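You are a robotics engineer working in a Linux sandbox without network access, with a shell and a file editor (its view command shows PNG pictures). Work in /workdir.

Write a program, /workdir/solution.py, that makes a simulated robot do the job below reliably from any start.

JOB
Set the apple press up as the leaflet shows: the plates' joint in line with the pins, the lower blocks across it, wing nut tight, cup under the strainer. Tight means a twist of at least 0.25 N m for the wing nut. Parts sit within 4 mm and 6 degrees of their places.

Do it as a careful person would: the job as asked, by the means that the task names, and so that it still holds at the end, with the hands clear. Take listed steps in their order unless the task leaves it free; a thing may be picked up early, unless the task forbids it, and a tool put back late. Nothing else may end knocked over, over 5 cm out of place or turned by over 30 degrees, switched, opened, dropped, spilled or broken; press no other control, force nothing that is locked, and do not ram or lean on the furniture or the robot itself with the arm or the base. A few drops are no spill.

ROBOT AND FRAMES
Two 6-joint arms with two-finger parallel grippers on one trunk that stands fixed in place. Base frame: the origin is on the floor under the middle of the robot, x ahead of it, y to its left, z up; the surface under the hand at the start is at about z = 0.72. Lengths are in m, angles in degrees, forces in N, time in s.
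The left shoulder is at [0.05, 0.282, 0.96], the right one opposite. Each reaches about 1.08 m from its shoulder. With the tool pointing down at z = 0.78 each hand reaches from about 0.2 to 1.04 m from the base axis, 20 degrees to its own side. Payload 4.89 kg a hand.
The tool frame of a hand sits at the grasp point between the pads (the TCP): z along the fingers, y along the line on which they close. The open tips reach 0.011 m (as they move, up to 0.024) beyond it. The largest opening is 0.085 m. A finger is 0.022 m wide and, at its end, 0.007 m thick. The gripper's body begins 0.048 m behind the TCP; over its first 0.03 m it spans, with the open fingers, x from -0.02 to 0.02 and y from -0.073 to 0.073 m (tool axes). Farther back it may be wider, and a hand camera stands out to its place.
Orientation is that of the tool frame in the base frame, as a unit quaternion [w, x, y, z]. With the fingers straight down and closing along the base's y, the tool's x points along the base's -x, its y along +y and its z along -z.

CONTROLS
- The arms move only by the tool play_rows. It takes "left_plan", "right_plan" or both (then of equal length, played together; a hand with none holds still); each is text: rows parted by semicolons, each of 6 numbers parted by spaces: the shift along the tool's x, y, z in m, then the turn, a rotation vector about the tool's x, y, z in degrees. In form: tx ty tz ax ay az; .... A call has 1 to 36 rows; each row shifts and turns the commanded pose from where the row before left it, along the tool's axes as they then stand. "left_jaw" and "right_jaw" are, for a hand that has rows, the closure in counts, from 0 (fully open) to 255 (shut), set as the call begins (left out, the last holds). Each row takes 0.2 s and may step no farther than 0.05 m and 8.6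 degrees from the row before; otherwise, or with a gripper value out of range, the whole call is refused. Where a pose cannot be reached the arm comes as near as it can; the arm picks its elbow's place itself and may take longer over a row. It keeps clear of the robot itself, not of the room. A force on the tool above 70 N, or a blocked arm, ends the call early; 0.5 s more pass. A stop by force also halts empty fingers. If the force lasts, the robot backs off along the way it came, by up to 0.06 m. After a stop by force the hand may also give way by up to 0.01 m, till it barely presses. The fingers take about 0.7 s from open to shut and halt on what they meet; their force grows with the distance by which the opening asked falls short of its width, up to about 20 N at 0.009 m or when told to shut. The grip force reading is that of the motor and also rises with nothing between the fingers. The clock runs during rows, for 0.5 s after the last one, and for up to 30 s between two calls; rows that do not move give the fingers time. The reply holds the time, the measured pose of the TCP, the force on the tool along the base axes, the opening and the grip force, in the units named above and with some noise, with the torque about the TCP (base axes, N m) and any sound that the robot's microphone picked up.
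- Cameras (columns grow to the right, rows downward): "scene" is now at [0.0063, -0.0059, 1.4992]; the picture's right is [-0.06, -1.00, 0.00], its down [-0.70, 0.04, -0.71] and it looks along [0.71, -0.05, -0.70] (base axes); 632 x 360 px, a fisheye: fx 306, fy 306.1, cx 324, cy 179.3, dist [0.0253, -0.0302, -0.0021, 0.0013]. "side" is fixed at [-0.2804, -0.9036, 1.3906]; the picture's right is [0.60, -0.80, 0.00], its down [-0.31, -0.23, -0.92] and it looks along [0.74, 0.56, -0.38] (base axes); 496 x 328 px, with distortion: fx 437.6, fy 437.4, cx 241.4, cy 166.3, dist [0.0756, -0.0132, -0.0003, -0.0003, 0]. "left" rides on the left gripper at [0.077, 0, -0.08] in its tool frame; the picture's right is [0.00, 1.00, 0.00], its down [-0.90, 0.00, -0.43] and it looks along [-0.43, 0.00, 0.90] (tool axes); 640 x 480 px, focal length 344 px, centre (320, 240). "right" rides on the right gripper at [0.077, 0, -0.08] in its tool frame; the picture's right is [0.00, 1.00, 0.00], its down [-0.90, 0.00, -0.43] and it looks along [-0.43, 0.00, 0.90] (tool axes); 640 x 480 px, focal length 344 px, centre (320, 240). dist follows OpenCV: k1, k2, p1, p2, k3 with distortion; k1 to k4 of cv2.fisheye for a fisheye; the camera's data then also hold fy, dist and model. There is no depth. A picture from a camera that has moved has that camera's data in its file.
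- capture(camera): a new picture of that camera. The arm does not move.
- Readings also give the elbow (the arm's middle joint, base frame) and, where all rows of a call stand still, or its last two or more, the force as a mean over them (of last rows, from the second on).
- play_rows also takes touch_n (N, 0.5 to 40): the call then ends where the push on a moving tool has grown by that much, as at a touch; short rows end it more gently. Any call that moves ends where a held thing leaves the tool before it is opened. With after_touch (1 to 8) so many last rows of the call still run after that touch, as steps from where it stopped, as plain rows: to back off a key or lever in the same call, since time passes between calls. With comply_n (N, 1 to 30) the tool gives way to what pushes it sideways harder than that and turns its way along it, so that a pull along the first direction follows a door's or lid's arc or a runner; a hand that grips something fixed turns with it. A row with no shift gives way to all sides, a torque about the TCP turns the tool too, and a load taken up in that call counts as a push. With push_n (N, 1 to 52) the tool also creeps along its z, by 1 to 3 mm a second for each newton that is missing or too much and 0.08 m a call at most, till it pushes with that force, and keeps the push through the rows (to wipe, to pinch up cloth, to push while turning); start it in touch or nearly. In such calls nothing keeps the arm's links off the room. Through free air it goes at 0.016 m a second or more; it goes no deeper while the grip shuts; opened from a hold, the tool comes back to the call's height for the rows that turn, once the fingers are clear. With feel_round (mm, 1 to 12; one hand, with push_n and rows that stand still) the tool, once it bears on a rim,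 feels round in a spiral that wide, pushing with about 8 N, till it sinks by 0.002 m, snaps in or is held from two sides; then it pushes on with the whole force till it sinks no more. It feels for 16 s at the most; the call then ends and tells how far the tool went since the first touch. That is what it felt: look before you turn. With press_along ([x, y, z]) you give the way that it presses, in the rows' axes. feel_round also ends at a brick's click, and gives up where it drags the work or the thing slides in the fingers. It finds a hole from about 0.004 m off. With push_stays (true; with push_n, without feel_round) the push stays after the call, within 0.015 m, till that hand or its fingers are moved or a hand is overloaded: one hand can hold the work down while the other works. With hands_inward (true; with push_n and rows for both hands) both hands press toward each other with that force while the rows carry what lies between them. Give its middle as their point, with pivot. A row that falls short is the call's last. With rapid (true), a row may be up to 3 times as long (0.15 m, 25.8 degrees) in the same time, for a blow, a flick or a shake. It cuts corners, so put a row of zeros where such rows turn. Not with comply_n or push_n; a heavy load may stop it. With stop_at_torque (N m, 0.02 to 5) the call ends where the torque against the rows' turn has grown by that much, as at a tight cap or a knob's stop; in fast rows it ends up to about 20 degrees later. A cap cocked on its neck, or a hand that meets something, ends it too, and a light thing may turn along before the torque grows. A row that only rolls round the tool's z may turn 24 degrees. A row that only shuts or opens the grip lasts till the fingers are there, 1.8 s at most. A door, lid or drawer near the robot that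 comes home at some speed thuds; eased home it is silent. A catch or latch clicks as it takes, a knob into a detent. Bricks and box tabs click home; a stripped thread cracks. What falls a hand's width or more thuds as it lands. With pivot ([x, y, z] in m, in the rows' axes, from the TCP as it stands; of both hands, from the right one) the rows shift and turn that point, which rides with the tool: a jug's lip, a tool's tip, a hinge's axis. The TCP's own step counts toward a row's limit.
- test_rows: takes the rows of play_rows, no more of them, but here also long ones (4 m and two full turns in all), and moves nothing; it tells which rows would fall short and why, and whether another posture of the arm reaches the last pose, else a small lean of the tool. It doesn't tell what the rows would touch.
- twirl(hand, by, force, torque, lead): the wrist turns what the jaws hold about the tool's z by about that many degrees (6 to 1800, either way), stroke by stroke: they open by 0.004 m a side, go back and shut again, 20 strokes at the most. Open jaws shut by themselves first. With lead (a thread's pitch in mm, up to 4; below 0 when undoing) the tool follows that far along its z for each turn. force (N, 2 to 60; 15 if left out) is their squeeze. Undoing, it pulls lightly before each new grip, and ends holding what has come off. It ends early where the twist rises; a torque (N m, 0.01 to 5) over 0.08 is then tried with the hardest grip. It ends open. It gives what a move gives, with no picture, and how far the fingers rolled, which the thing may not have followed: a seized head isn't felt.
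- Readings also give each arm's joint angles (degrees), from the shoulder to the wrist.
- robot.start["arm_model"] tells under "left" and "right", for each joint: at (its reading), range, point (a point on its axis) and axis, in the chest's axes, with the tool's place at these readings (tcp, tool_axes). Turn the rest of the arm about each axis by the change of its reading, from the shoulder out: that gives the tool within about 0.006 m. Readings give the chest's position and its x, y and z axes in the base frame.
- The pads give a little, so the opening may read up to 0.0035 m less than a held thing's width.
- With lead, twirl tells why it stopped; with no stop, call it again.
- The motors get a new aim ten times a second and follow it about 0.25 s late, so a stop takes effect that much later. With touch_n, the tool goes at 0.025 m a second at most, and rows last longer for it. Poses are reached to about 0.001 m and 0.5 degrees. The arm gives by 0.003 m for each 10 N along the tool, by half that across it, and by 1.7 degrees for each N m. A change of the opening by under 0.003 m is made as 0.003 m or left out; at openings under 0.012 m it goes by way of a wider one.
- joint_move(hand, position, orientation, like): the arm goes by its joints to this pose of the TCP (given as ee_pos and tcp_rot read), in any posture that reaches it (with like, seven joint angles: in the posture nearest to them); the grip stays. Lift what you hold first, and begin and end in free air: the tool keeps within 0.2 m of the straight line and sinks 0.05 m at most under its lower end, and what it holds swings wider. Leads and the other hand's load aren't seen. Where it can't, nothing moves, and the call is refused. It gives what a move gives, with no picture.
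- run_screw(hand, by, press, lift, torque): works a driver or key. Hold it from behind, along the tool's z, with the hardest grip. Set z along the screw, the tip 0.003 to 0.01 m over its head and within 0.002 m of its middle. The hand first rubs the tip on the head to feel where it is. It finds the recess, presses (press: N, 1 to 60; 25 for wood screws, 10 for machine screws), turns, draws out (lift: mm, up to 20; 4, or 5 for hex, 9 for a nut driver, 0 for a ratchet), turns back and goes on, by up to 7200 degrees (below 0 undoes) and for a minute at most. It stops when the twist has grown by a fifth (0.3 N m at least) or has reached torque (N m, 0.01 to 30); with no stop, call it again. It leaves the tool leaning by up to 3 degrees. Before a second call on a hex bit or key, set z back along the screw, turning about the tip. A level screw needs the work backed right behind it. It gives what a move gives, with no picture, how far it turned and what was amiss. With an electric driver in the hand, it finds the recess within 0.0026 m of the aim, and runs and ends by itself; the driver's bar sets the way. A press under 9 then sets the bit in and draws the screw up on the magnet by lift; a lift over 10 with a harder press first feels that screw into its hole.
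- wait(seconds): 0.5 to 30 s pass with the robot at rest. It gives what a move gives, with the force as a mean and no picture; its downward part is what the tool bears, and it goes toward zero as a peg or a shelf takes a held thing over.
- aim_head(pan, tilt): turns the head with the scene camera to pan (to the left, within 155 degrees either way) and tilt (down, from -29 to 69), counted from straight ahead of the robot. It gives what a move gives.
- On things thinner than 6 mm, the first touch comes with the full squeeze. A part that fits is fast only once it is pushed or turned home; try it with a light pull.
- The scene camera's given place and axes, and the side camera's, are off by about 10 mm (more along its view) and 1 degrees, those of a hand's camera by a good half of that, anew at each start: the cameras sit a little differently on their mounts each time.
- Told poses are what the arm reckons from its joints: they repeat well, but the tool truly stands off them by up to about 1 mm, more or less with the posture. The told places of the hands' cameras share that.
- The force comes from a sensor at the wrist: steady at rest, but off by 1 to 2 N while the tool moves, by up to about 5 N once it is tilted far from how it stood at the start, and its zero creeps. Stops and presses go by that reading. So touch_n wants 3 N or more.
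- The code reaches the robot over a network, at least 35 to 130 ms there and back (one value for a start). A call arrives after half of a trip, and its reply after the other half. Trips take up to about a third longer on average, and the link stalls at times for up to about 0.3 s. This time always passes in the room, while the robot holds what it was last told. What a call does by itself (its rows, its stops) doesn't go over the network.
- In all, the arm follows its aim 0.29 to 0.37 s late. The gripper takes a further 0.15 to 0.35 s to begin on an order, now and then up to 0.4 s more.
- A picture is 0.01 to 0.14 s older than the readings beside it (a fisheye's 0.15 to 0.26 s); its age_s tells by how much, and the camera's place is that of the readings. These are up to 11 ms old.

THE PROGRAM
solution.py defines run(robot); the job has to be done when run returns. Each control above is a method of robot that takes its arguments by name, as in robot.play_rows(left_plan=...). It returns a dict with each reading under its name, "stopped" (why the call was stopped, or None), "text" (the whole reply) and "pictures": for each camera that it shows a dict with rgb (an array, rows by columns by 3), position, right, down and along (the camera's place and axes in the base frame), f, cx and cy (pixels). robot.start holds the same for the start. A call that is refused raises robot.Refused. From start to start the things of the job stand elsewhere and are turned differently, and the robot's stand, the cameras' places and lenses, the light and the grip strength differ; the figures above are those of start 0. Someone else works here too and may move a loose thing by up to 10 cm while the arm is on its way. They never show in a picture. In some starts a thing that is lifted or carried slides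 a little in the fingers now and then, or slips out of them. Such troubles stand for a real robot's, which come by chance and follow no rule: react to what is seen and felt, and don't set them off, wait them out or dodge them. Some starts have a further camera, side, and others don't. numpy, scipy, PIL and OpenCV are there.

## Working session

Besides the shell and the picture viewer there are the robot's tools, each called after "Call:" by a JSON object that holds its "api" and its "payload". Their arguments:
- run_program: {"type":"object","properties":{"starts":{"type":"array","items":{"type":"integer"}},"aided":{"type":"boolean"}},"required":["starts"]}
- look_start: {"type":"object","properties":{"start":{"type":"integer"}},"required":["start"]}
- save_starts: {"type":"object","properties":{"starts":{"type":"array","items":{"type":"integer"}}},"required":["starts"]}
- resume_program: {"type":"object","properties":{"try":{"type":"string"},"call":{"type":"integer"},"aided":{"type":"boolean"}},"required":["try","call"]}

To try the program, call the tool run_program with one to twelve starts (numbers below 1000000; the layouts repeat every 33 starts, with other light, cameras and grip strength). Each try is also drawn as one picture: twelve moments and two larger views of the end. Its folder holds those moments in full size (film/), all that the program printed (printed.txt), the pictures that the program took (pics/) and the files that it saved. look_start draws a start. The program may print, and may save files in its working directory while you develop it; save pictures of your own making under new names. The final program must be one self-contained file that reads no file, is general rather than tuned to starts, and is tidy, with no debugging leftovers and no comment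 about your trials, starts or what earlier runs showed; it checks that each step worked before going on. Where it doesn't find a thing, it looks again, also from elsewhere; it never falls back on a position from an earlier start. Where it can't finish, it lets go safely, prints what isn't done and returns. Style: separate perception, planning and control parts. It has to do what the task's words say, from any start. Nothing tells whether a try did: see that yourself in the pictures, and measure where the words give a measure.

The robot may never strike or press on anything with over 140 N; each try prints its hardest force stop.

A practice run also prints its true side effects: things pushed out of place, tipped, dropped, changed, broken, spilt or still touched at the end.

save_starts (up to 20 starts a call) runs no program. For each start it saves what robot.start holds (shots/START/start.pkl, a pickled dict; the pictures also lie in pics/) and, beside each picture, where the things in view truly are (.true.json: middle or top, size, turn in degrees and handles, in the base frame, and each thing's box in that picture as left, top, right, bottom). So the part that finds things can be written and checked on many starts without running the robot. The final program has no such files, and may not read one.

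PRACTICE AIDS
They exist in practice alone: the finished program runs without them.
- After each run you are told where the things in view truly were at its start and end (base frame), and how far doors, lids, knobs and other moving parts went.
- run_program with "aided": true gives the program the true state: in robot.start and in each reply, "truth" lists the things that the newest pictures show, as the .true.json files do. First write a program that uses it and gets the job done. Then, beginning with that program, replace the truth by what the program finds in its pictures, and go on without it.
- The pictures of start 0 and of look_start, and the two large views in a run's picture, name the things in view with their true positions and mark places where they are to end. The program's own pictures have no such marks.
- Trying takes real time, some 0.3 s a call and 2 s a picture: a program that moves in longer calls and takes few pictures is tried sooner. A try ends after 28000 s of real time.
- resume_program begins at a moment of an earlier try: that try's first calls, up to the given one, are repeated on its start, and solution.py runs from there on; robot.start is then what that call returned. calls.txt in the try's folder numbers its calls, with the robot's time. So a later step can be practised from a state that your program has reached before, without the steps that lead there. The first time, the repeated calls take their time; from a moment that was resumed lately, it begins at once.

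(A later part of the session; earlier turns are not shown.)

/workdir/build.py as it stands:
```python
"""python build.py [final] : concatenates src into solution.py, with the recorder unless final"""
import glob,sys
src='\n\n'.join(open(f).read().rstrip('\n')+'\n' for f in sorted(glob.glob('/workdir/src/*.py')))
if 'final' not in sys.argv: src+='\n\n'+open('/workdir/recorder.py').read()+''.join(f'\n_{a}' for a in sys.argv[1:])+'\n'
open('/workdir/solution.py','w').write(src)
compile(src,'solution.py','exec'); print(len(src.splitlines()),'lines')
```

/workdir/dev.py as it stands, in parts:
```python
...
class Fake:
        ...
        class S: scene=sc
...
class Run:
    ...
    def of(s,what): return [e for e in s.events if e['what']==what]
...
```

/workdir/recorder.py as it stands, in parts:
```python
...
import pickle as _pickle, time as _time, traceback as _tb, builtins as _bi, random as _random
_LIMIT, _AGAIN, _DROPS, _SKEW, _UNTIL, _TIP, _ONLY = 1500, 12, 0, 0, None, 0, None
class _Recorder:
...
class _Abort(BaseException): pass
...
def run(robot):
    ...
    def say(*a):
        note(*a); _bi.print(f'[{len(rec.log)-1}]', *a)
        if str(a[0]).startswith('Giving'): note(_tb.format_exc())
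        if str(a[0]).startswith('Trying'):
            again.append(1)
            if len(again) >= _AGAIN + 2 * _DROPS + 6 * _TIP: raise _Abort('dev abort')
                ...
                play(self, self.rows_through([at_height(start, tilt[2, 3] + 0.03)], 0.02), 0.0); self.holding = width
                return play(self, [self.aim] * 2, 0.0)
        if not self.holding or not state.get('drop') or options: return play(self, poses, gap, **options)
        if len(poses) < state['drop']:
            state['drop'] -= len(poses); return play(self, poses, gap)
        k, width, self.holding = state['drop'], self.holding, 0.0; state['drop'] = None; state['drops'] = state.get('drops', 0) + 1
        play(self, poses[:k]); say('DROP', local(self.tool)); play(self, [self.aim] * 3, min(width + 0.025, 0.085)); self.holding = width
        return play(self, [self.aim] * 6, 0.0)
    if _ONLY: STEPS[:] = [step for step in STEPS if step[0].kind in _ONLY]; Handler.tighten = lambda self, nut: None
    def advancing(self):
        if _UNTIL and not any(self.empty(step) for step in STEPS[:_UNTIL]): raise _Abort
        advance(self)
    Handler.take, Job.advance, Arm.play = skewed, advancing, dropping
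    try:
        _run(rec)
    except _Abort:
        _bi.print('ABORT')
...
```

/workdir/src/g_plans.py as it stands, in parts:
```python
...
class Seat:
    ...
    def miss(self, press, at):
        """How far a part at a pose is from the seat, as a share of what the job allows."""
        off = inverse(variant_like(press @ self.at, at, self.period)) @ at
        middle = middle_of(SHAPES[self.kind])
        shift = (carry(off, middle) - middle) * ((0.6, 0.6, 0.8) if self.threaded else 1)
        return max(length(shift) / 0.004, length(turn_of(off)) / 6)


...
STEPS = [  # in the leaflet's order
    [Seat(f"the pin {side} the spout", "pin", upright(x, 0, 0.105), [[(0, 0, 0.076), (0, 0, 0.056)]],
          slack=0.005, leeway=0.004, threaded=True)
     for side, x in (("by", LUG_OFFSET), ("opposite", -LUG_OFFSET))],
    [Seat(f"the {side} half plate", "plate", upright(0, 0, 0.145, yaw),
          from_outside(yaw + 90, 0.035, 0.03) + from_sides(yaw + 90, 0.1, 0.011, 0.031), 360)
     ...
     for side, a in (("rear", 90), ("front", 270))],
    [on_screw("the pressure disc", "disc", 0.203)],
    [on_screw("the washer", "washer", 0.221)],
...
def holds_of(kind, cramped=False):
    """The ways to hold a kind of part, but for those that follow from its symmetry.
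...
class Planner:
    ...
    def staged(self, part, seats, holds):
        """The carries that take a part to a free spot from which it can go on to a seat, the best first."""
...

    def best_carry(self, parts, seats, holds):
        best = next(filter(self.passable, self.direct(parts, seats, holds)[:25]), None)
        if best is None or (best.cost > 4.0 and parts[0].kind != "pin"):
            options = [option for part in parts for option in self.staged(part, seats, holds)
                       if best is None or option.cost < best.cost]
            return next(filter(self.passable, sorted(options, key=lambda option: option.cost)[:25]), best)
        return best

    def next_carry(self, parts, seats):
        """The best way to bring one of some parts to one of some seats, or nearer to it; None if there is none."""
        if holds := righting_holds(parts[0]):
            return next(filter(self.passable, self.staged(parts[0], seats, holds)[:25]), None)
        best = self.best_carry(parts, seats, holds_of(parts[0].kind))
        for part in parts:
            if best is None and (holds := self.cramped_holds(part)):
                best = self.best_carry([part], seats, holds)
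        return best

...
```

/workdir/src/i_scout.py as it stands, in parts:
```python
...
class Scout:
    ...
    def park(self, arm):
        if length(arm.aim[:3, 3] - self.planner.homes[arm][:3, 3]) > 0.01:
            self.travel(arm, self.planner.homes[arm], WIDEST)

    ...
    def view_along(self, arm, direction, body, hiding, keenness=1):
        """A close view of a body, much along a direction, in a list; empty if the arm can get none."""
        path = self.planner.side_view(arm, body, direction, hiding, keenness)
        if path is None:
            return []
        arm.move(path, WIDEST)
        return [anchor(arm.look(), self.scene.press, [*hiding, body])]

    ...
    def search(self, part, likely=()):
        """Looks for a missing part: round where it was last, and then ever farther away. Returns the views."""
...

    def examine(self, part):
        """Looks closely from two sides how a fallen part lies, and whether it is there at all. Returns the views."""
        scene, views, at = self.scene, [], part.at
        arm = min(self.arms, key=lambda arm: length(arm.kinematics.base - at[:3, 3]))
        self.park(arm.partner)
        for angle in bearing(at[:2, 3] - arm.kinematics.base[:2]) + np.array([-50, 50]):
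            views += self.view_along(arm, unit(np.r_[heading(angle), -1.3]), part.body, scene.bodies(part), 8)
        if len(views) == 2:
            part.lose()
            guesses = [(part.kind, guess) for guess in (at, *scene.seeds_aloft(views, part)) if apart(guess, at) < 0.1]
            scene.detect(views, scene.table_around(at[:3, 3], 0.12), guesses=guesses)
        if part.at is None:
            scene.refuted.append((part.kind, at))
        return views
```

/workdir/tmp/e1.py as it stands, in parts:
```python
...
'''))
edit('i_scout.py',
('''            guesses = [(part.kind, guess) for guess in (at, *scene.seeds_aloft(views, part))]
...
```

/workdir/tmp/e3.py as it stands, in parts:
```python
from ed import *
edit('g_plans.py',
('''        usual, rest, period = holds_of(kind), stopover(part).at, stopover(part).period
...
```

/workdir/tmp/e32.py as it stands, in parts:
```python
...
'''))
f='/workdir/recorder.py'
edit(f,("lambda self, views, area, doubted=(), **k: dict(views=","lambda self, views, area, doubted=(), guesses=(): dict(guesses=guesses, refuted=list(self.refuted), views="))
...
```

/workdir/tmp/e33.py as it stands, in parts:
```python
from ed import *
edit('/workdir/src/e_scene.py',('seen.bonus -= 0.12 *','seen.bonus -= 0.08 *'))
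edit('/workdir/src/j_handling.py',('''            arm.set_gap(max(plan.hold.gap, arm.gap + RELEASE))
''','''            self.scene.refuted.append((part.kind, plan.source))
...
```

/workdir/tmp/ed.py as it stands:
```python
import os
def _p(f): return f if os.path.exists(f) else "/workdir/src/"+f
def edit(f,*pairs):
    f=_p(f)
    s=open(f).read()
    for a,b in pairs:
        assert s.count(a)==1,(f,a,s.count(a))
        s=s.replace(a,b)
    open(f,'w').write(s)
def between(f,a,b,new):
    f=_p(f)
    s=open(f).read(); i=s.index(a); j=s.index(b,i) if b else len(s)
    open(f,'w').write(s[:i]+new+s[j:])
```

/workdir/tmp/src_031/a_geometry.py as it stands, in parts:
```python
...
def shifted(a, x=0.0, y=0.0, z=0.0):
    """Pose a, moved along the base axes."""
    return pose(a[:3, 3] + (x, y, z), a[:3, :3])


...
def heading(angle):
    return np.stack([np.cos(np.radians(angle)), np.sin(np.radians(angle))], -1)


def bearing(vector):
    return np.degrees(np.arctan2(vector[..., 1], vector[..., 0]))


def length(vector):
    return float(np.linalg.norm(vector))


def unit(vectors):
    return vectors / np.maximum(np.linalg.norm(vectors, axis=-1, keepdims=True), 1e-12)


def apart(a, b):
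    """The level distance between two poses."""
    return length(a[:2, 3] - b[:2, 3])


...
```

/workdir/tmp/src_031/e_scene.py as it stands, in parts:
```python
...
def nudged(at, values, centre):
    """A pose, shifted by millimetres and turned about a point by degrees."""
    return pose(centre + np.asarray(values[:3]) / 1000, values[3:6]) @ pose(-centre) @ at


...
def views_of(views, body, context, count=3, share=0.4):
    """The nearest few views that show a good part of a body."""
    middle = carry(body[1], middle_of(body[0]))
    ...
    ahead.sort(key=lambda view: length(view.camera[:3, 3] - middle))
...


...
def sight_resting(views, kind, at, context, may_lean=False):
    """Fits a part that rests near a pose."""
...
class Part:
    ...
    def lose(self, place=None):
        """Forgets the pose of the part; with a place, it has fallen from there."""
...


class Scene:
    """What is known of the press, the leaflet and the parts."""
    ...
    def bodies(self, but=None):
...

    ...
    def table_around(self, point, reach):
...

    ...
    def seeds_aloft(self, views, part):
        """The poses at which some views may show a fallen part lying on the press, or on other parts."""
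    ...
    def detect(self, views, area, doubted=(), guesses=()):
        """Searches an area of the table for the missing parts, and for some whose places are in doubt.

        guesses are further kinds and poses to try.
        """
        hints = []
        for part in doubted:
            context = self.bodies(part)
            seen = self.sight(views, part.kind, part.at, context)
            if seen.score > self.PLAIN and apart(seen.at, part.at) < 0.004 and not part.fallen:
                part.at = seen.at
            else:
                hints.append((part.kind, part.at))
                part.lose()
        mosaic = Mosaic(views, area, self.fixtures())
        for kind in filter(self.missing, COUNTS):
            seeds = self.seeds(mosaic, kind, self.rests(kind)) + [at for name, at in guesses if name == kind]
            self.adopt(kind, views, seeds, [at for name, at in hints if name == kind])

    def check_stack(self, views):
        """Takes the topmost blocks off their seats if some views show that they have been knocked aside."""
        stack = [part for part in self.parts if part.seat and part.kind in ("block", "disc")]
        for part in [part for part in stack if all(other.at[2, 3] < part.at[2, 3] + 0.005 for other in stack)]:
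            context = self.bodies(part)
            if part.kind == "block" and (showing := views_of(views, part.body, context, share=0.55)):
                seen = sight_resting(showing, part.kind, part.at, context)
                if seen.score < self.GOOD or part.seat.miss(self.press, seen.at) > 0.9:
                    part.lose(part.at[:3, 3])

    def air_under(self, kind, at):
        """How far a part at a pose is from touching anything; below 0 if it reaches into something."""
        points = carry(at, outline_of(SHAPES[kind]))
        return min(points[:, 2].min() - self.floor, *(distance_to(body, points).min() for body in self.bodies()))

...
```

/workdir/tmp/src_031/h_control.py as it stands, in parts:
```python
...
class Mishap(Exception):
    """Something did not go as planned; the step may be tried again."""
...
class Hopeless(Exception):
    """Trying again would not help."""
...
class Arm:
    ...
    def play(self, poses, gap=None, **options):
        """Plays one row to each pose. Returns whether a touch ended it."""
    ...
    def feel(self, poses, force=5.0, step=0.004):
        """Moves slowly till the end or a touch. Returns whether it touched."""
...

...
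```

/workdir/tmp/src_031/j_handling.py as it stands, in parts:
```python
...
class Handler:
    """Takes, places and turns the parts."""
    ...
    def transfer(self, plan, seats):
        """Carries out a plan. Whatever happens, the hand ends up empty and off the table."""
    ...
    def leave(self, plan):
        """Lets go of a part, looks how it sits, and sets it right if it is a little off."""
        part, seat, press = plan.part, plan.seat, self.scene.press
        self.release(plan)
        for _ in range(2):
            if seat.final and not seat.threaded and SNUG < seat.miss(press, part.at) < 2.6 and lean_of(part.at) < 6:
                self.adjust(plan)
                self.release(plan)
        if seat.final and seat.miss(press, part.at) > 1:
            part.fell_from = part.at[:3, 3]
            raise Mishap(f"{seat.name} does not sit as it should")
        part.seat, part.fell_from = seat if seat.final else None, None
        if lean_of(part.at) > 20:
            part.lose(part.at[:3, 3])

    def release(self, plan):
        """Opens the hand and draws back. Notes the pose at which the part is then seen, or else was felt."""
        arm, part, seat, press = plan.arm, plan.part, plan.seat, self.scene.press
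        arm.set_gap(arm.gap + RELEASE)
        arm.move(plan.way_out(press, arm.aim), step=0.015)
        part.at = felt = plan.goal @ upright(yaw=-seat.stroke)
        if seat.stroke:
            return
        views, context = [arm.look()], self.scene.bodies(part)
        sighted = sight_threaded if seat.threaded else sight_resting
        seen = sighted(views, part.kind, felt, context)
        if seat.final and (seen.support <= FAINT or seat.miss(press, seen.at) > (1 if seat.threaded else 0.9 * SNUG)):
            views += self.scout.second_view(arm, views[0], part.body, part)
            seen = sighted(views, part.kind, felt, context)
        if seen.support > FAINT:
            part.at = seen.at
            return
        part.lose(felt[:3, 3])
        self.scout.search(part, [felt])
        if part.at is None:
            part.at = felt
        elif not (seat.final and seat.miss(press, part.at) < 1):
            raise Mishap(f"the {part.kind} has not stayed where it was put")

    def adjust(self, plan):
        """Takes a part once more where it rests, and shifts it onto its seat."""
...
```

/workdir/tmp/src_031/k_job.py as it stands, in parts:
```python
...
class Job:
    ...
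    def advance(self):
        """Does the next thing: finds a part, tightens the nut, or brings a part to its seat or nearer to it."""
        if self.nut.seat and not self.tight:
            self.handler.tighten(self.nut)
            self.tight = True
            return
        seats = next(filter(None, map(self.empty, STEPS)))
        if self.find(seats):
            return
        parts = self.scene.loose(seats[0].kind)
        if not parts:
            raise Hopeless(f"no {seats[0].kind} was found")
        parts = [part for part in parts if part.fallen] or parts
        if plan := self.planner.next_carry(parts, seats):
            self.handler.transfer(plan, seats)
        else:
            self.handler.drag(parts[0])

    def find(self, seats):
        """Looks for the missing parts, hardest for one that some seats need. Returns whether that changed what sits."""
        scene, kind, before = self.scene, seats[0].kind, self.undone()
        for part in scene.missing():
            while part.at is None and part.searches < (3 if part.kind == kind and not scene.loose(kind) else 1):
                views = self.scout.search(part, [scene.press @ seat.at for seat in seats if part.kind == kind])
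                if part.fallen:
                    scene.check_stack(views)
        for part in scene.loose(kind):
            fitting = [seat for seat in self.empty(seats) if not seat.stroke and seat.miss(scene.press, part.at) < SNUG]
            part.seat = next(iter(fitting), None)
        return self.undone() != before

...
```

```bash
cd /workdir/tmp; cat > e4.py <<'EOF'
from ed import *
between('e_scene.py','    def check_stack(self, views):','    def air_under','''    def top_blocks(self):
        """The seated blocks that could be knocked aside: the topmost, until the nut is on."""
        blocks = [part for part in self.parts if part.seat and part.kind == "block"]
        if any(part.seat and part.kind == "nut" for part in self.parts):
            return []
        return [part for part in blocks if all(other.at[2, 3] < part.at[2, 3] + 0.005 for other in blocks)]

    def astray(self, views, part):
        """Whether some views that ought to show a seated part show it off its seat, or not at all."""
        context = self.bodies(part)
        if showing := views_of(views, part.body, context, share=0.35):
            seen = sight_resting(showing, part.kind, part.at, context)
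            return seen.score < self.GOOD or part.seat.miss(self.press, seen.at) > 0.9
        return False

    def on_screw(self):
        """The parts that the screw goes through, the topmost first."""
        parts = [part for part in self.parts if part.kind in ("disc", "washer") and part.at is not None]
        return sorted((part for part in parts if apart(part.at, self.press) < 0.006), key=lambda part: -part.at[2, 3])

''')
between('i_scout.py','    def examine(self, part):',None,'''    def close_views(self, part):
        """Views of a part from two sides, as far as the nearer arm can get them."""
        arm = min(self.arms, key=lambda arm: length(arm.kinematics.base - part.at[:3, 3]))
        self.park(arm.partner)
        out, hiding = bearing(part.at[:2, 3] - arm.kinematics.base[:2]), self.scene.bodies(part)
        return [view for angle in (out - 50, out + 50)
                for view in self.view_along(arm, unit(np.r_[heading(angle), -1.3]), part.body, hiding, 8)]

    def examine(self, part):
        """Looks closely how a fallen part lies, and whether it is there at all. Returns the views."""
        scene, at, views = self.scene, part.at, self.close_views(part)
        if len(views) == 2:
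            part.lose()
            guesses = [(part.kind, guess) for guess in (at, *scene.seeds_aloft(views, part)) if apart(guess, at) < 0.1]
            scene.detect(views, scene.table_around(at[:3, 3], 0.12), guesses=guesses)
        if part.at is None:
            scene.refuted.append((part.kind, at))
        return views

    def check_stack(self, views):
        """Gives up the seats of blocks that some views, and then closer ones, show to have been knocked aside."""
        for block in self.scene.top_blocks():
            if self.scene.astray(views, block) and self.scene.astray(self.close_views(block), block):
                block.lose(block.at[:3, 3])
''')
edit('g_plans.py',
('[on_screw("the pressure disc", "disc", 0.203)],','[on_screw("the pressure disc", "disc", 0.203, slack=0.002)],'),
('''            return next(filter(self.passable, self.staged(parts[0], seats, holds)[:25]), None)
''','''            return self.to_table(parts[0], seats, holds)
'''),
('''    def best_carry(self, parts, seats, holds):
''','''    def to_table(self, part, seats, holds):
        return next(filter(self.passable, self.staged(part, seats, holds)[:25]), None)

    def best_carry(self, parts, seats, holds):
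'''))
edit('k_job.py',
('''        if self.find(seats):
            return
''','''        if seats[0].kind == "block" and self.scene.on_screw():
            self.take_off(self.scene.on_screw()[0])
            return
        if self.find(seats):
            return
'''),
('''    def find(self, seats):
''','''    def take_off(self, part):
        """Puts a part from the screw back on the table, so that what is under it can be set right."""
        seats = next(step for step in STEPS if step[0].kind == part.kind)
        plan = self.planner.to_table(part, seats, holds_of(part.kind))
        if plan is None:
            raise Hopeless(f"the {part.kind} cannot be taken off again")
        part.seat, part.fell_from = None, part.at[:3, 3]
        self.handler.transfer(plan, seats)

    def find(self, seats):
'''),
('scene.check_stack(views)','self.scout.check_stack(views)'))
edit('j_handling.py',
('''        self.release(plan)
        for _ in range(2):
''','''        views = self.release(plan)
        for _ in range(2):
'''),
('''                self.adjust(plan)
                self.release(plan)
''','''                self.adjust(plan)
                views = self.release(plan)
'''),
('''            part.lose(part.at[:3, 3])

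    def release''','''            part.lose(part.at[:3, 3])
        if seat.final:
            self.scout.check_stack(views)

    def release'''),
('''Notes the pose at which the part is then seen, or else was felt."""''','''Notes where the part is then seen, or else was felt. Returns the views."""'''),
('''        if seat.stroke:
            return
''','''        if seat.stroke:
            return []
'''),
('''            part.at = seen.at
            return
        part.lose(felt[:3, 3])
        self.scout.search(part, [felt])
''','''            part.at = seen.at
            return views
        part.lose(felt[:3, 3])
        views = self.scout.search(part, [felt])
'''),
('''            raise Mishap(f"the {part.kind} has not stayed where it was put")
''','''            raise Mishap(f"the {part.kind} has not stayed where it was put")
        return views
'''))
edit('/workdir/recorder.py',
('_TIP, _ONLY = 1500, 12, 0, 0, None, 0, None','_TIP, _ONLY, _SPIN = 1500, 12, 0, 0, None, 0, None, 0'),
('''    if _ONLY:''','''    leave = Handler.leave
    def spinning(self, plan):
        if _SPIN and plan.part.kind == 'disc' and plan.seat.final and not state.get('spun'):
            state['spun'] = True; arm = plan.arm; say('SPIN'); arm.feel([shifted(arm.aim, z=-0.008)], step=0.002); low = shifted(arm.aim, z=-0.002); c = self.scene.press[:3, 3]
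            arm.play([low] + [nudged(low, (0, 0, 0, 0, 0, a), c) for a in np.linspace(0, rng.choice((1, -1)) * rng.uniform(8, 20), 6)])
        return leave(self, plan)
    Handler.leave = spinning
    astray = Scene.astray
    def noted(self, views, part):
        r = astray(self, views, part)
        if r: say('Astray', part.seat.name, [v.index for v in views])
        return r
    Scene.astray = noted
    if _ONLY:'''))
EOF
python e4.py; cd ..; cat > tmp/astray.py <<'EOF'
import sys; sys.path.insert(0,'/workdir')
from dev import *
n=0
for d in sorted(glob.glob('/workdir/runs/029_*')+glob.glob('/workdir/runs/03[12]*')):
    R=Run(d.split('/')[-1]+'')
    for e in R.of('release'):
        if e['kind'] not in ('block','disc','washer') or 'free' in e['seat']: continue
        V=[R.view(j) for j in range(e['call']+1,e['end']+1) if R.log[j][0]=='capture']; S=R.scene(e['after'])
        for p in S.parts:
            if p.at is not None and p.at is not None and np.allclose(p.at,e['result']): p.seat=next(x for st in STEPS for x in st if x.name==e['seat'])
        for p in S.top_blocks():
            n+=1
            if S.astray(V,p):
                seen=sight_resting(V,'block',p.at,S.bodies(p)); print(R.name,e['seat'],p.seat.name,V[0].index,round(seen.support,2),round(seen.colour,2),round(p.seat.miss(S.press,seen.at),2))
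print(n)
EOF
python tmp/astray.py
```

```text
032_start63 the pressure disc the front upper block 313 0.46 0.97 2.21
032_start63 the washer the front upper block 365 0.63 0.96 2.28
360
```

```bash
cd /workdir; grep -n -A3 "^def apart" src/a_geometry.py; python build.py SPIN=1 UNTIL=6
```

```text
90:def apart(a, b):
91-    """The level distance between two poses."""
92-    return length(a[:2, 3] - b[:2, 3])
93-
2729 lines
```

Call:
{"api": "run_program", "payload": {"starts": [63,52,48,55,60,67], "aided": true}}

```text
start 63: the program ran to its end; ended at 1205 s after 550 calls; force stops 0; side effects: none; picture: runs/033_start63/film.png
truly, at the start (base frame, m): basket pin middle [0.661, 0.392, 0.757], turned -99.0 degrees; basket pin middle [0.708, 0.385, 0.757], turned -99.0 degrees; half plate middle [0.784, 0.261, 0.736], turned 15.0 degrees; half plate middle [0.922, 0.372, 0.736], turned 168.0 degrees; oak block middle [0.862, -0.544, 0.731], turned 164.0 degrees; oak block middle [0.608, -0.452, 0.731], turned 178.0 degrees; oak block middle [0.945, -0.395, 0.731], turned 148.0 degrees; oak block middle [0.663, -0.236, 0.731], turned 98.0 degrees; iron pressure disc middle [1.012, 0.159, 0.729], turned -18.0 degrees; brass washer middle [0.592, -0.29, 0.724], turned -19.0 degrees; little strainer middle [0.573, -0.133, 0.73], turned 4.0 degrees; green enamel cup middle [0.808, -0.283, 0.744], turned 115.0 degrees; wing nut middle [0.595, -0.029, 0.735], turned 34.0 degrees; pin holder middle [0.684, 0.388, 0.737], turned -9.0 degrees
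truly, at the end (base frame, m): basket pin middle [0.787, 0.131, 0.858], turned 138.0 degrees; basket pin middle [0.787, -0.041, 0.858], turned -167.0 degrees; half plate middle [0.754, 0.044, 0.881], turned 90.0 degrees; half plate middle [0.819, 0.045, 0.881], turned -90.0 degrees; oak block middle [0.788, 0.012, 0.89], turned -180.0 degrees; oak block middle [0.787, 0.078, 0.89], turned -180.0 degrees; oak block middle [0.754, 0.045, 0.912], turned -90.0 degrees; oak block middle [0.82, 0.044, 0.912], turned 90.0 degrees; iron pressure disc middle [0.787, 0.045, 0.932], turned 54.0 degrees; brass washer middle [0.786, 0.045, 0.945], turned -5.0 degrees; little strainer middle [0.573, -0.133, 0.73], turned 4.0 degrees; green enamel cup middle [0.808, -0.283, 0.744], turned 115.0 degrees; wing nut middle [0.595, -0.029, 0.735], turned 34.0 degrees
[149] Trying again: the part has slipped out of the fingers.
[313] SPIN
[319] Astray the front upper block [319]
[325] Astray the front upper block [322, 325]
[360] Astray the rear upper block [351, 354, 357, 360]
[366] Astray the rear upper block [363, 366]
[455] Trying again: the part has slipped out of the fingers.
ABORT

start 52: the program ran to its end; ended at 802 s after 371 calls; force stops 0; side effects: none; picture: runs/033_start52/film.png
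truly, at the start (base frame, m): half plate middle [0.587, -0.026, 0.736], turned 177.0 degrees; half plate middle [0.705, 0.225, 0.736], turned -89.0 degrees; oak block middle [0.662, -0.459, 0.731], turned 18.0 degrees; oak block middle [0.813, -0.61, 0.731], turned 158.0 degrees; oak block middle [0.871, -0.306, 0.731], turned 105.0 degrees; oak block middle [0.965, -0.542, 0.731], turned -126.0 degrees; iron pressure disc middle [1.036, 0.118, 0.729], turned -121.0 degrees; brass washer middle [0.755, -0.373, 0.724], turned 158.0 degrees; little strainer middle [0.943, -0.392, 0.73], turned -75.0 degrees; green enamel cup middle [0.794, -0.52, 0.744], turned -39.0 degrees; wing nut middle [0.855, -0.415, 0.735], turned 161.0 degrees
truly, at the end (base frame, m): basket pin middle [0.837, 0.031, 0.858], turned 136.0 degrees; basket pin middle [0.837, -0.141, 0.858], turned -116.0 degrees; half plate middle [0.806, -0.056, 0.881], turned 89.0 degrees; half plate middle [0.87, -0.055, 0.881], turned -89.0 degrees; oak block middle [0.837, -0.087, 0.89], turned 0.0 degrees; oak block middle [0.805, -0.055, 0.912], turned -90.0 degrees; oak block middle [0.87, -0.054, 0.912], turned 91.0 degrees; oak block middle [0.838, -0.022, 0.89], turned -180.0 degrees; iron pressure disc middle [0.836, -0.055, 0.932], turned -118.0 degrees; brass washer middle [0.838, -0.055, 0.945], turned -166.0 degrees; little strainer middle [0.943, -0.392, 0.73], turned -75.0 degrees; green enamel cup middle [0.794, -0.52, 0.744], turned -39.0 degrees; wing nut middle [0.855, -0.415, 0.735], turned 161.0 degrees
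[240] Trying again: the part has slipped out of the fingers.
[337] SPIN
ABORT

start 48: the program ran to its end; ended at 723 s after 329 calls; force stops 0; side effects: none; picture: runs/033_start48/film.png
truly, at the start (base frame, m): basket pin middle [0.497, 0.184, 0.757], turned -97.0 degrees; basket pin middle [0.545, 0.178, 0.757], turned -97.0 degrees; half plate middle [0.673, 0.082, 0.736], turned -1.0 degrees; half plate middle [0.768, 0.174, 0.736], turned 179.0 degrees; oak block middle [0.575, -0.545, 0.731], turned 80.0 degrees; oak block middle [0.701, -0.712, 0.731], turned -48.0 degrees; oak block middle [0.649, -0.377, 0.731], turned -32.0 degrees; oak block middle [0.481, -0.507, 0.731], turned 121.0 degrees; iron pressure disc middle [0.757, 0.355, 0.729], turned -94.0 degrees; brass washer middle [0.441, -0.592, 0.724], turned 72.0 degrees; little strainer middle [0.507, -0.323, 0.73], turned 29.0 degrees; green enamel cup middle [0.499, -0.147, 0.744], turned -77.0 degrees; wing nut middle [0.654, -0.504, 0.735], turned -41.0 degrees; pin holder middle [0.521, 0.181, 0.737], turned -7.0 degrees
truly, at the end (base frame, m): basket pin middle [0.687, -0.191, 0.858], turned -135.0 degrees; basket pin middle [0.687, -0.02, 0.858], turned 172.0 degrees; half plate middle [0.655, -0.105, 0.881], turned 90.0 degrees; half plate middle [0.72, -0.105, 0.881], turned -90.0 degrees; oak block middle [0.72, -0.104, 0.912], turned 90.0 degrees; oak block middle [0.687, -0.138, 0.89], turned 0.0 degrees; oak block middle [0.688, -0.072, 0.89], turned 0.0 degrees; oak block middle [0.655, -0.104, 0.912], turned -90.0 degrees; iron pressure disc middle [0.687, -0.104, 0.932], turned -144.0 degrees; brass washer middle [0.687, -0.105, 0.945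], turned 131.0 degrees; little strainer middle [0.507, -0.323, 0.73], turned 29.0 degrees; green enamel cup middle [0.499, -0.147, 0.744], turned -77.0 degrees; wing nut middle [0.654, -0.504, 0.735], turned -41.0 degrees; pin holder middle [0.521, 0.181, 0.737], turned -7.0 degrees
[294] SPIN
ABORT

start 55: the program ran to its end; ended at 881 s after 375 calls; force stops 0; side effects: none; picture: runs/033_start55/film.png
truly, at the start (base frame, m): basket pin middle [0.284, 0.78, 0.757], turned -35.0 degrees; basket pin middle [0.312, 0.819, 0.757], turned -35.0 degrees; half plate middle [0.673, 0.762, 0.736], turned 19.0 degrees; half plate middle [0.374, 0.688, 0.736], turned 98.0 degrees; oak block middle [0.982, 0.04, 0.731], turned -77.0 degrees; oak block middle [0.95, 0.369, 0.731], turned 22.0 degrees; oak block middle [0.928, 0.201, 0.731], turned -78.0 degrees; oak block middle [0.572, 0.236, 0.731], turned 55.0 degrees; iron pressure disc middle [0.454, 0.837, 0.729], turned 158.0 degrees; brass washer middle [0.752, 0.562, 0.724], turned -26.0 degrees; little strainer middle [0.687, 0.213, 0.73], turned -79.0 degrees; green enamel cup middle [0.776, 0.292, 0.744], turned 80.0 degrees; wing nut middle [0.485, 0.367, 0.735], turned 129.0 degrees; pin holder middle [0.298, 0.799, 0.737], turned 55.0 degrees
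truly, at the end (base frame, m): basket pin middle [0.656, 0.457, 0.858], turned -178.0 degrees; basket pin middle [0.534, 0.578, 0.858], turned -103.0 degrees; half plate middle [0.572, 0.494, 0.881], turned 135.0 degrees; half plate middle [0.618, 0.54, 0.881], turned -45.0 degrees; oak block middle [0.619, 0.54, 0.912], turned -46.0 degrees; oak block middle [0.572, 0.541, 0.89], turned 45.0 degrees; oak block middle [0.571, 0.494, 0.912], turned -46.0 degrees; oak block middle [0.618, 0.494, 0.89], turned 45.0 degrees; iron pressure disc middle [0.595, 0.517, 0.932], turned 142.0 degrees; brass washer middle [0.595, 0.517, 0.945], turned -68.0 degrees; little strainer middle [0.687, 0.213, 0.73], turned -79.0 degrees; green enamel cup middle [0.776, 0.292, 0.744], turned 80.0 degrees; wing nut middle [0.485, 0.367, 0.735], turned 129.0 degrees
[228] Trying again: the part has slipped out of the fingers.
[250] Trying again: the block was not in the fingers.
[346] SPIN
ABORT

start 60: the program ran to its end; ended at 834 s after 387 calls; force stops 0; side effects: none; picture: runs/033_start60/film.png
truly, at the start (base frame, m): basket pin middle [0.729, 0.32, 0.757], turned -71.0 degrees; basket pin middle [0.774, 0.336, 0.757], turned -71.0 degrees; half plate middle [0.622, 0.07, 0.736], turned -70.0 degrees; half plate middle [0.963, 0.182, 0.736], turned -107.0 degrees; oak block middle [0.8, -0.297, 0.731], turned -12.0 degrees; oak block middle [0.584, -0.259, 0.731], turned 97.0 degrees; oak block middle [0.873, -0.633, 0.731], turned 5.0 degrees; oak block middle [0.857, -0.386, 0.731], turned 14.0 degrees; iron pressure disc middle [1.023, -0.018, 0.729], turned -77.0 degrees; brass washer middle [0.68, -0.047, 0.724], turned 41.0 degrees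; little strainer middle [0.653, -0.255, 0.73], turned 112.0 degrees; green enamel cup middle [0.676, -0.506, 0.744], turned 70.0 degrees; wing nut middle [0.771, -0.476, 0.735], turned -44.0 degrees
truly, at the end (base frame, m): basket pin middle [0.837, 0.031, 0.858], turned 172.0 degrees; basket pin middle [0.837, -0.141, 0.858], turned -89.0 degrees; half plate middle [0.805, -0.054, 0.881], turned 90.0 degrees; half plate middle [0.869, -0.055, 0.881], turned -89.0 degrees; oak block middle [0.805, -0.054, 0.912], turned 90.0 degrees; oak block middle [0.87, -0.056, 0.912], turned 90.0 degrees; oak block middle [0.838, -0.022, 0.89], turned 0.0 degrees; oak block middle [0.838, -0.088, 0.89], turned 0.0 degrees; iron pressure disc middle [0.836, -0.055, 0.932], turned -62.0 degrees; brass washer middle [0.837, -0.055, 0.945], turned 55.0 degrees; little strainer middle [0.653, -0.255, 0.73], turned 112.0 degrees; green enamel cup middle [0.676, -0.506, 0.744], turned 70.0 degrees; wing nut middle [0.771, -0.476, 0.735], turned -44.0 degrees
[275] Trying again: the block was not in the fingers.
[307] Dragging disc [-37. 186.  -1.] [-0. -0.  1.]
[350] SPIN
ABORT

start 67: the program ran to its end; ended at 687 s after 312 calls; force stops 0; side effects: none; picture: runs/033_start67/film.png
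truly, at the start (base frame, m): basket pin middle [0.546, 0.425, 0.757], turned -111.0 degrees; basket pin middle [0.59, 0.408, 0.757], turned -111.0 degrees; half plate middle [0.655, 0.228, 0.736], turned 6.0 degrees; half plate middle [0.733, 0.363, 0.736], turned 4.0 degrees; oak block middle [0.676, -0.429, 0.731], turned -12.0 degrees; oak block middle [0.452, -0.094, 0.731], turned 102.0 degrees; oak block middle [0.661, -0.521, 0.731], turned 64.0 degrees; oak block middle [0.733, -0.314, 0.731], turned 118.0 degrees; iron pressure disc middle [0.484, 0.302, 0.729], turned -109.0 degrees; brass washer middle [0.686, -0.189, 0.724], turned 84.0 degrees; little strainer middle [0.64, -0.297, 0.73], turned 166.0 degrees; green enamel cup middle [0.52, -0.344, 0.744], turned -136.0 degrees; wing nut middle [0.486, 0.013, 0.735], turned -32.0 degrees; pin holder middle [0.568, 0.416, 0.737], turned -21.0 degrees
truly, at the end (base frame, m): basket pin middle [0.687, -0.041, 0.858], turned 172.0 degrees; basket pin middle [0.687, 0.13, 0.858], turned 134.0 degrees; half plate middle [0.655, 0.046, 0.881], turned 90.0 degrees; half plate middle [0.72, 0.045, 0.881], turned -90.0 degrees; oak block middle [0.688, 0.012, 0.89], turned 0.0 degrees; oak block middle [0.654, 0.046, 0.912], turned 90.0 degrees; oak block middle [0.721, 0.047, 0.912], turned 90.0 degrees; oak block middle [0.687, 0.078, 0.89], turned -180.0 degrees; iron pressure disc middle [0.688, 0.045, 0.932], turned -159.0 degrees; brass washer middle [0.687, 0.045, 0.945], turned 39.0 degrees; little strainer middle [0.64, -0.297, 0.73], turned 166.0 degrees; green enamel cup middle [0.52, -0.344, 0.744], turned -136.0 degrees; wing nut middle [0.486, 0.013, 0.735], turned -32.0 degrees
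[283] SPIN
ABORT
```

```bash
cd /workdir; awk -F'[][]' '$2>=309' runs/033_start63/debug.txt | grep -v anchor | head -40; python build.py
```

```text
[313]    lower the pressure disc True [-0.8  0.6 -0.1]
[313] SPIN
[319]    sits 0.88 [-0.6  0.8 -1.1] [-0. -0. -0.] miss 0.27
[319] Astray the front upper block [319]
[325] Astray the front upper block [322, 325]
[325] plan left the disc on a free spot 2.13 lean 0  [ -1.  -0. 202.] [ 0. -0. 90.]
[337]    held 1 False 0.88 [0.6 0.  2.1] [-0.  -0.1 -0. ]
[344]    lower the disc on a free spot True [ 0.8 -0.1  0.2]
[348]    sits 0.91 [ 0.6 -0.2 -0.4] [-0.   0.   0.3] miss 0.2
[360]    examine [  5. -33. 181.] [-0.  0.  8.] [357, 360] [  5. -33. 181.] [0. 0. 8.]
[360] search block True [351, 354, 357, 360] [  5. -33. 181.] [0. 0. 8.]
[360] Astray the rear upper block [351, 354, 357, 360]
[366] Astray the rear upper block [363, 366]
[396]    examine [ -5.  33. 180.] [0. 0. 8.] [393, 396] [ -6.  33. 181.] [0. 0. 8.]
[396] search block True [369, 372, 381, 384, 393, 396] [ -6.  33. 181.] [0. 0. 8.]
[396] plan left the block on a free spot 4.02 lean 10  [ -6.  33. 181.] [0. 0. 8.]
[408]    held 1 False 0.72 [0.4 0.  1.7] [-0.1  0.2 -0.1]
[415]    lower the block on a free spot True [-0.5 -0.1  0.3]
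[419]    sits 0.73 [-0.4 -0.4 -0.2] [ 0.   0.1 -0.2] miss 0.14
[419] plan left the front upper block 1.65 lean 10  [  5. -33. 180.] [0. 0. 8.]
[431]    held 1 False 0.72 [0.2 0.1 2.4] [-0.  -0.1  0.1]
[438]    lower the front upper block True [-0.3  0.4  0.7]
[442]    sits 0.89 [-0.3 -0.1  0.1] [-0.   0.  -0.1] miss 0.08
[442] plan left the rear upper block 1.28 lean 10  [-200.  -90.   -0.] [-0.  0. 90.]
[452] let go 0.0 [-146.  -55.  217.] [-83. 150.   8.]
[455] Trying again: the part has slipped out of the fingers.
[467]    examine [-156.  -47.    0.] [   0.   -0. -110.] [464, 467] [-157.  -47.   -1.] [  -0.    0. -110.]
[467] search block True [458, 461, 464, 467] [-157.  -47.   -1.] [  -0.    0. -110.]
[467] plan left the rear upper block 1.14 lean 10  [-157.  -47.   -1.] [ 0.  0. 70.]
[481]    held 1 True 0.68 [-0.5  0.2  2.8] [-0.   1.   0.2]
[489]    held 2 False 0.76 [0.7 0.2 2. ] [-0.1 -0.1  0. ]
[496]    lower the rear upper block True [ 0.4 -0.4 -0. ]
[500]    sits 0.84 [0.2 0.7 0.1] [-0.   0.1 -0.6] miss 0.19
[500] plan left the pressure disc 0.22 lean 0  [ -49. -209.   -0.] [ 0.  0. 46.]
[514]    held 1 False 0.73 [ 0.5 -0.   1.4] [-0.1 -0.2 -0. ]
[521]    lower the pressure disc True [ 0.4  0.1 -0.6]
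[525]    sits 0.83 [ 0.3  0.1 -0.6] [ 0. -0.  0.] miss 0.13
[525] plan left the washer 1.07 lean 10  [ 335. -196.   -0.] [-0.  0. 60.]
[539]    held 1 False 0.76 [ 0.7 -0.   1.1] [-0.1 -0.4 -0. ]
[546]    lower the washer True [-0.2 -0.1 -0.8]
2727 lines
```

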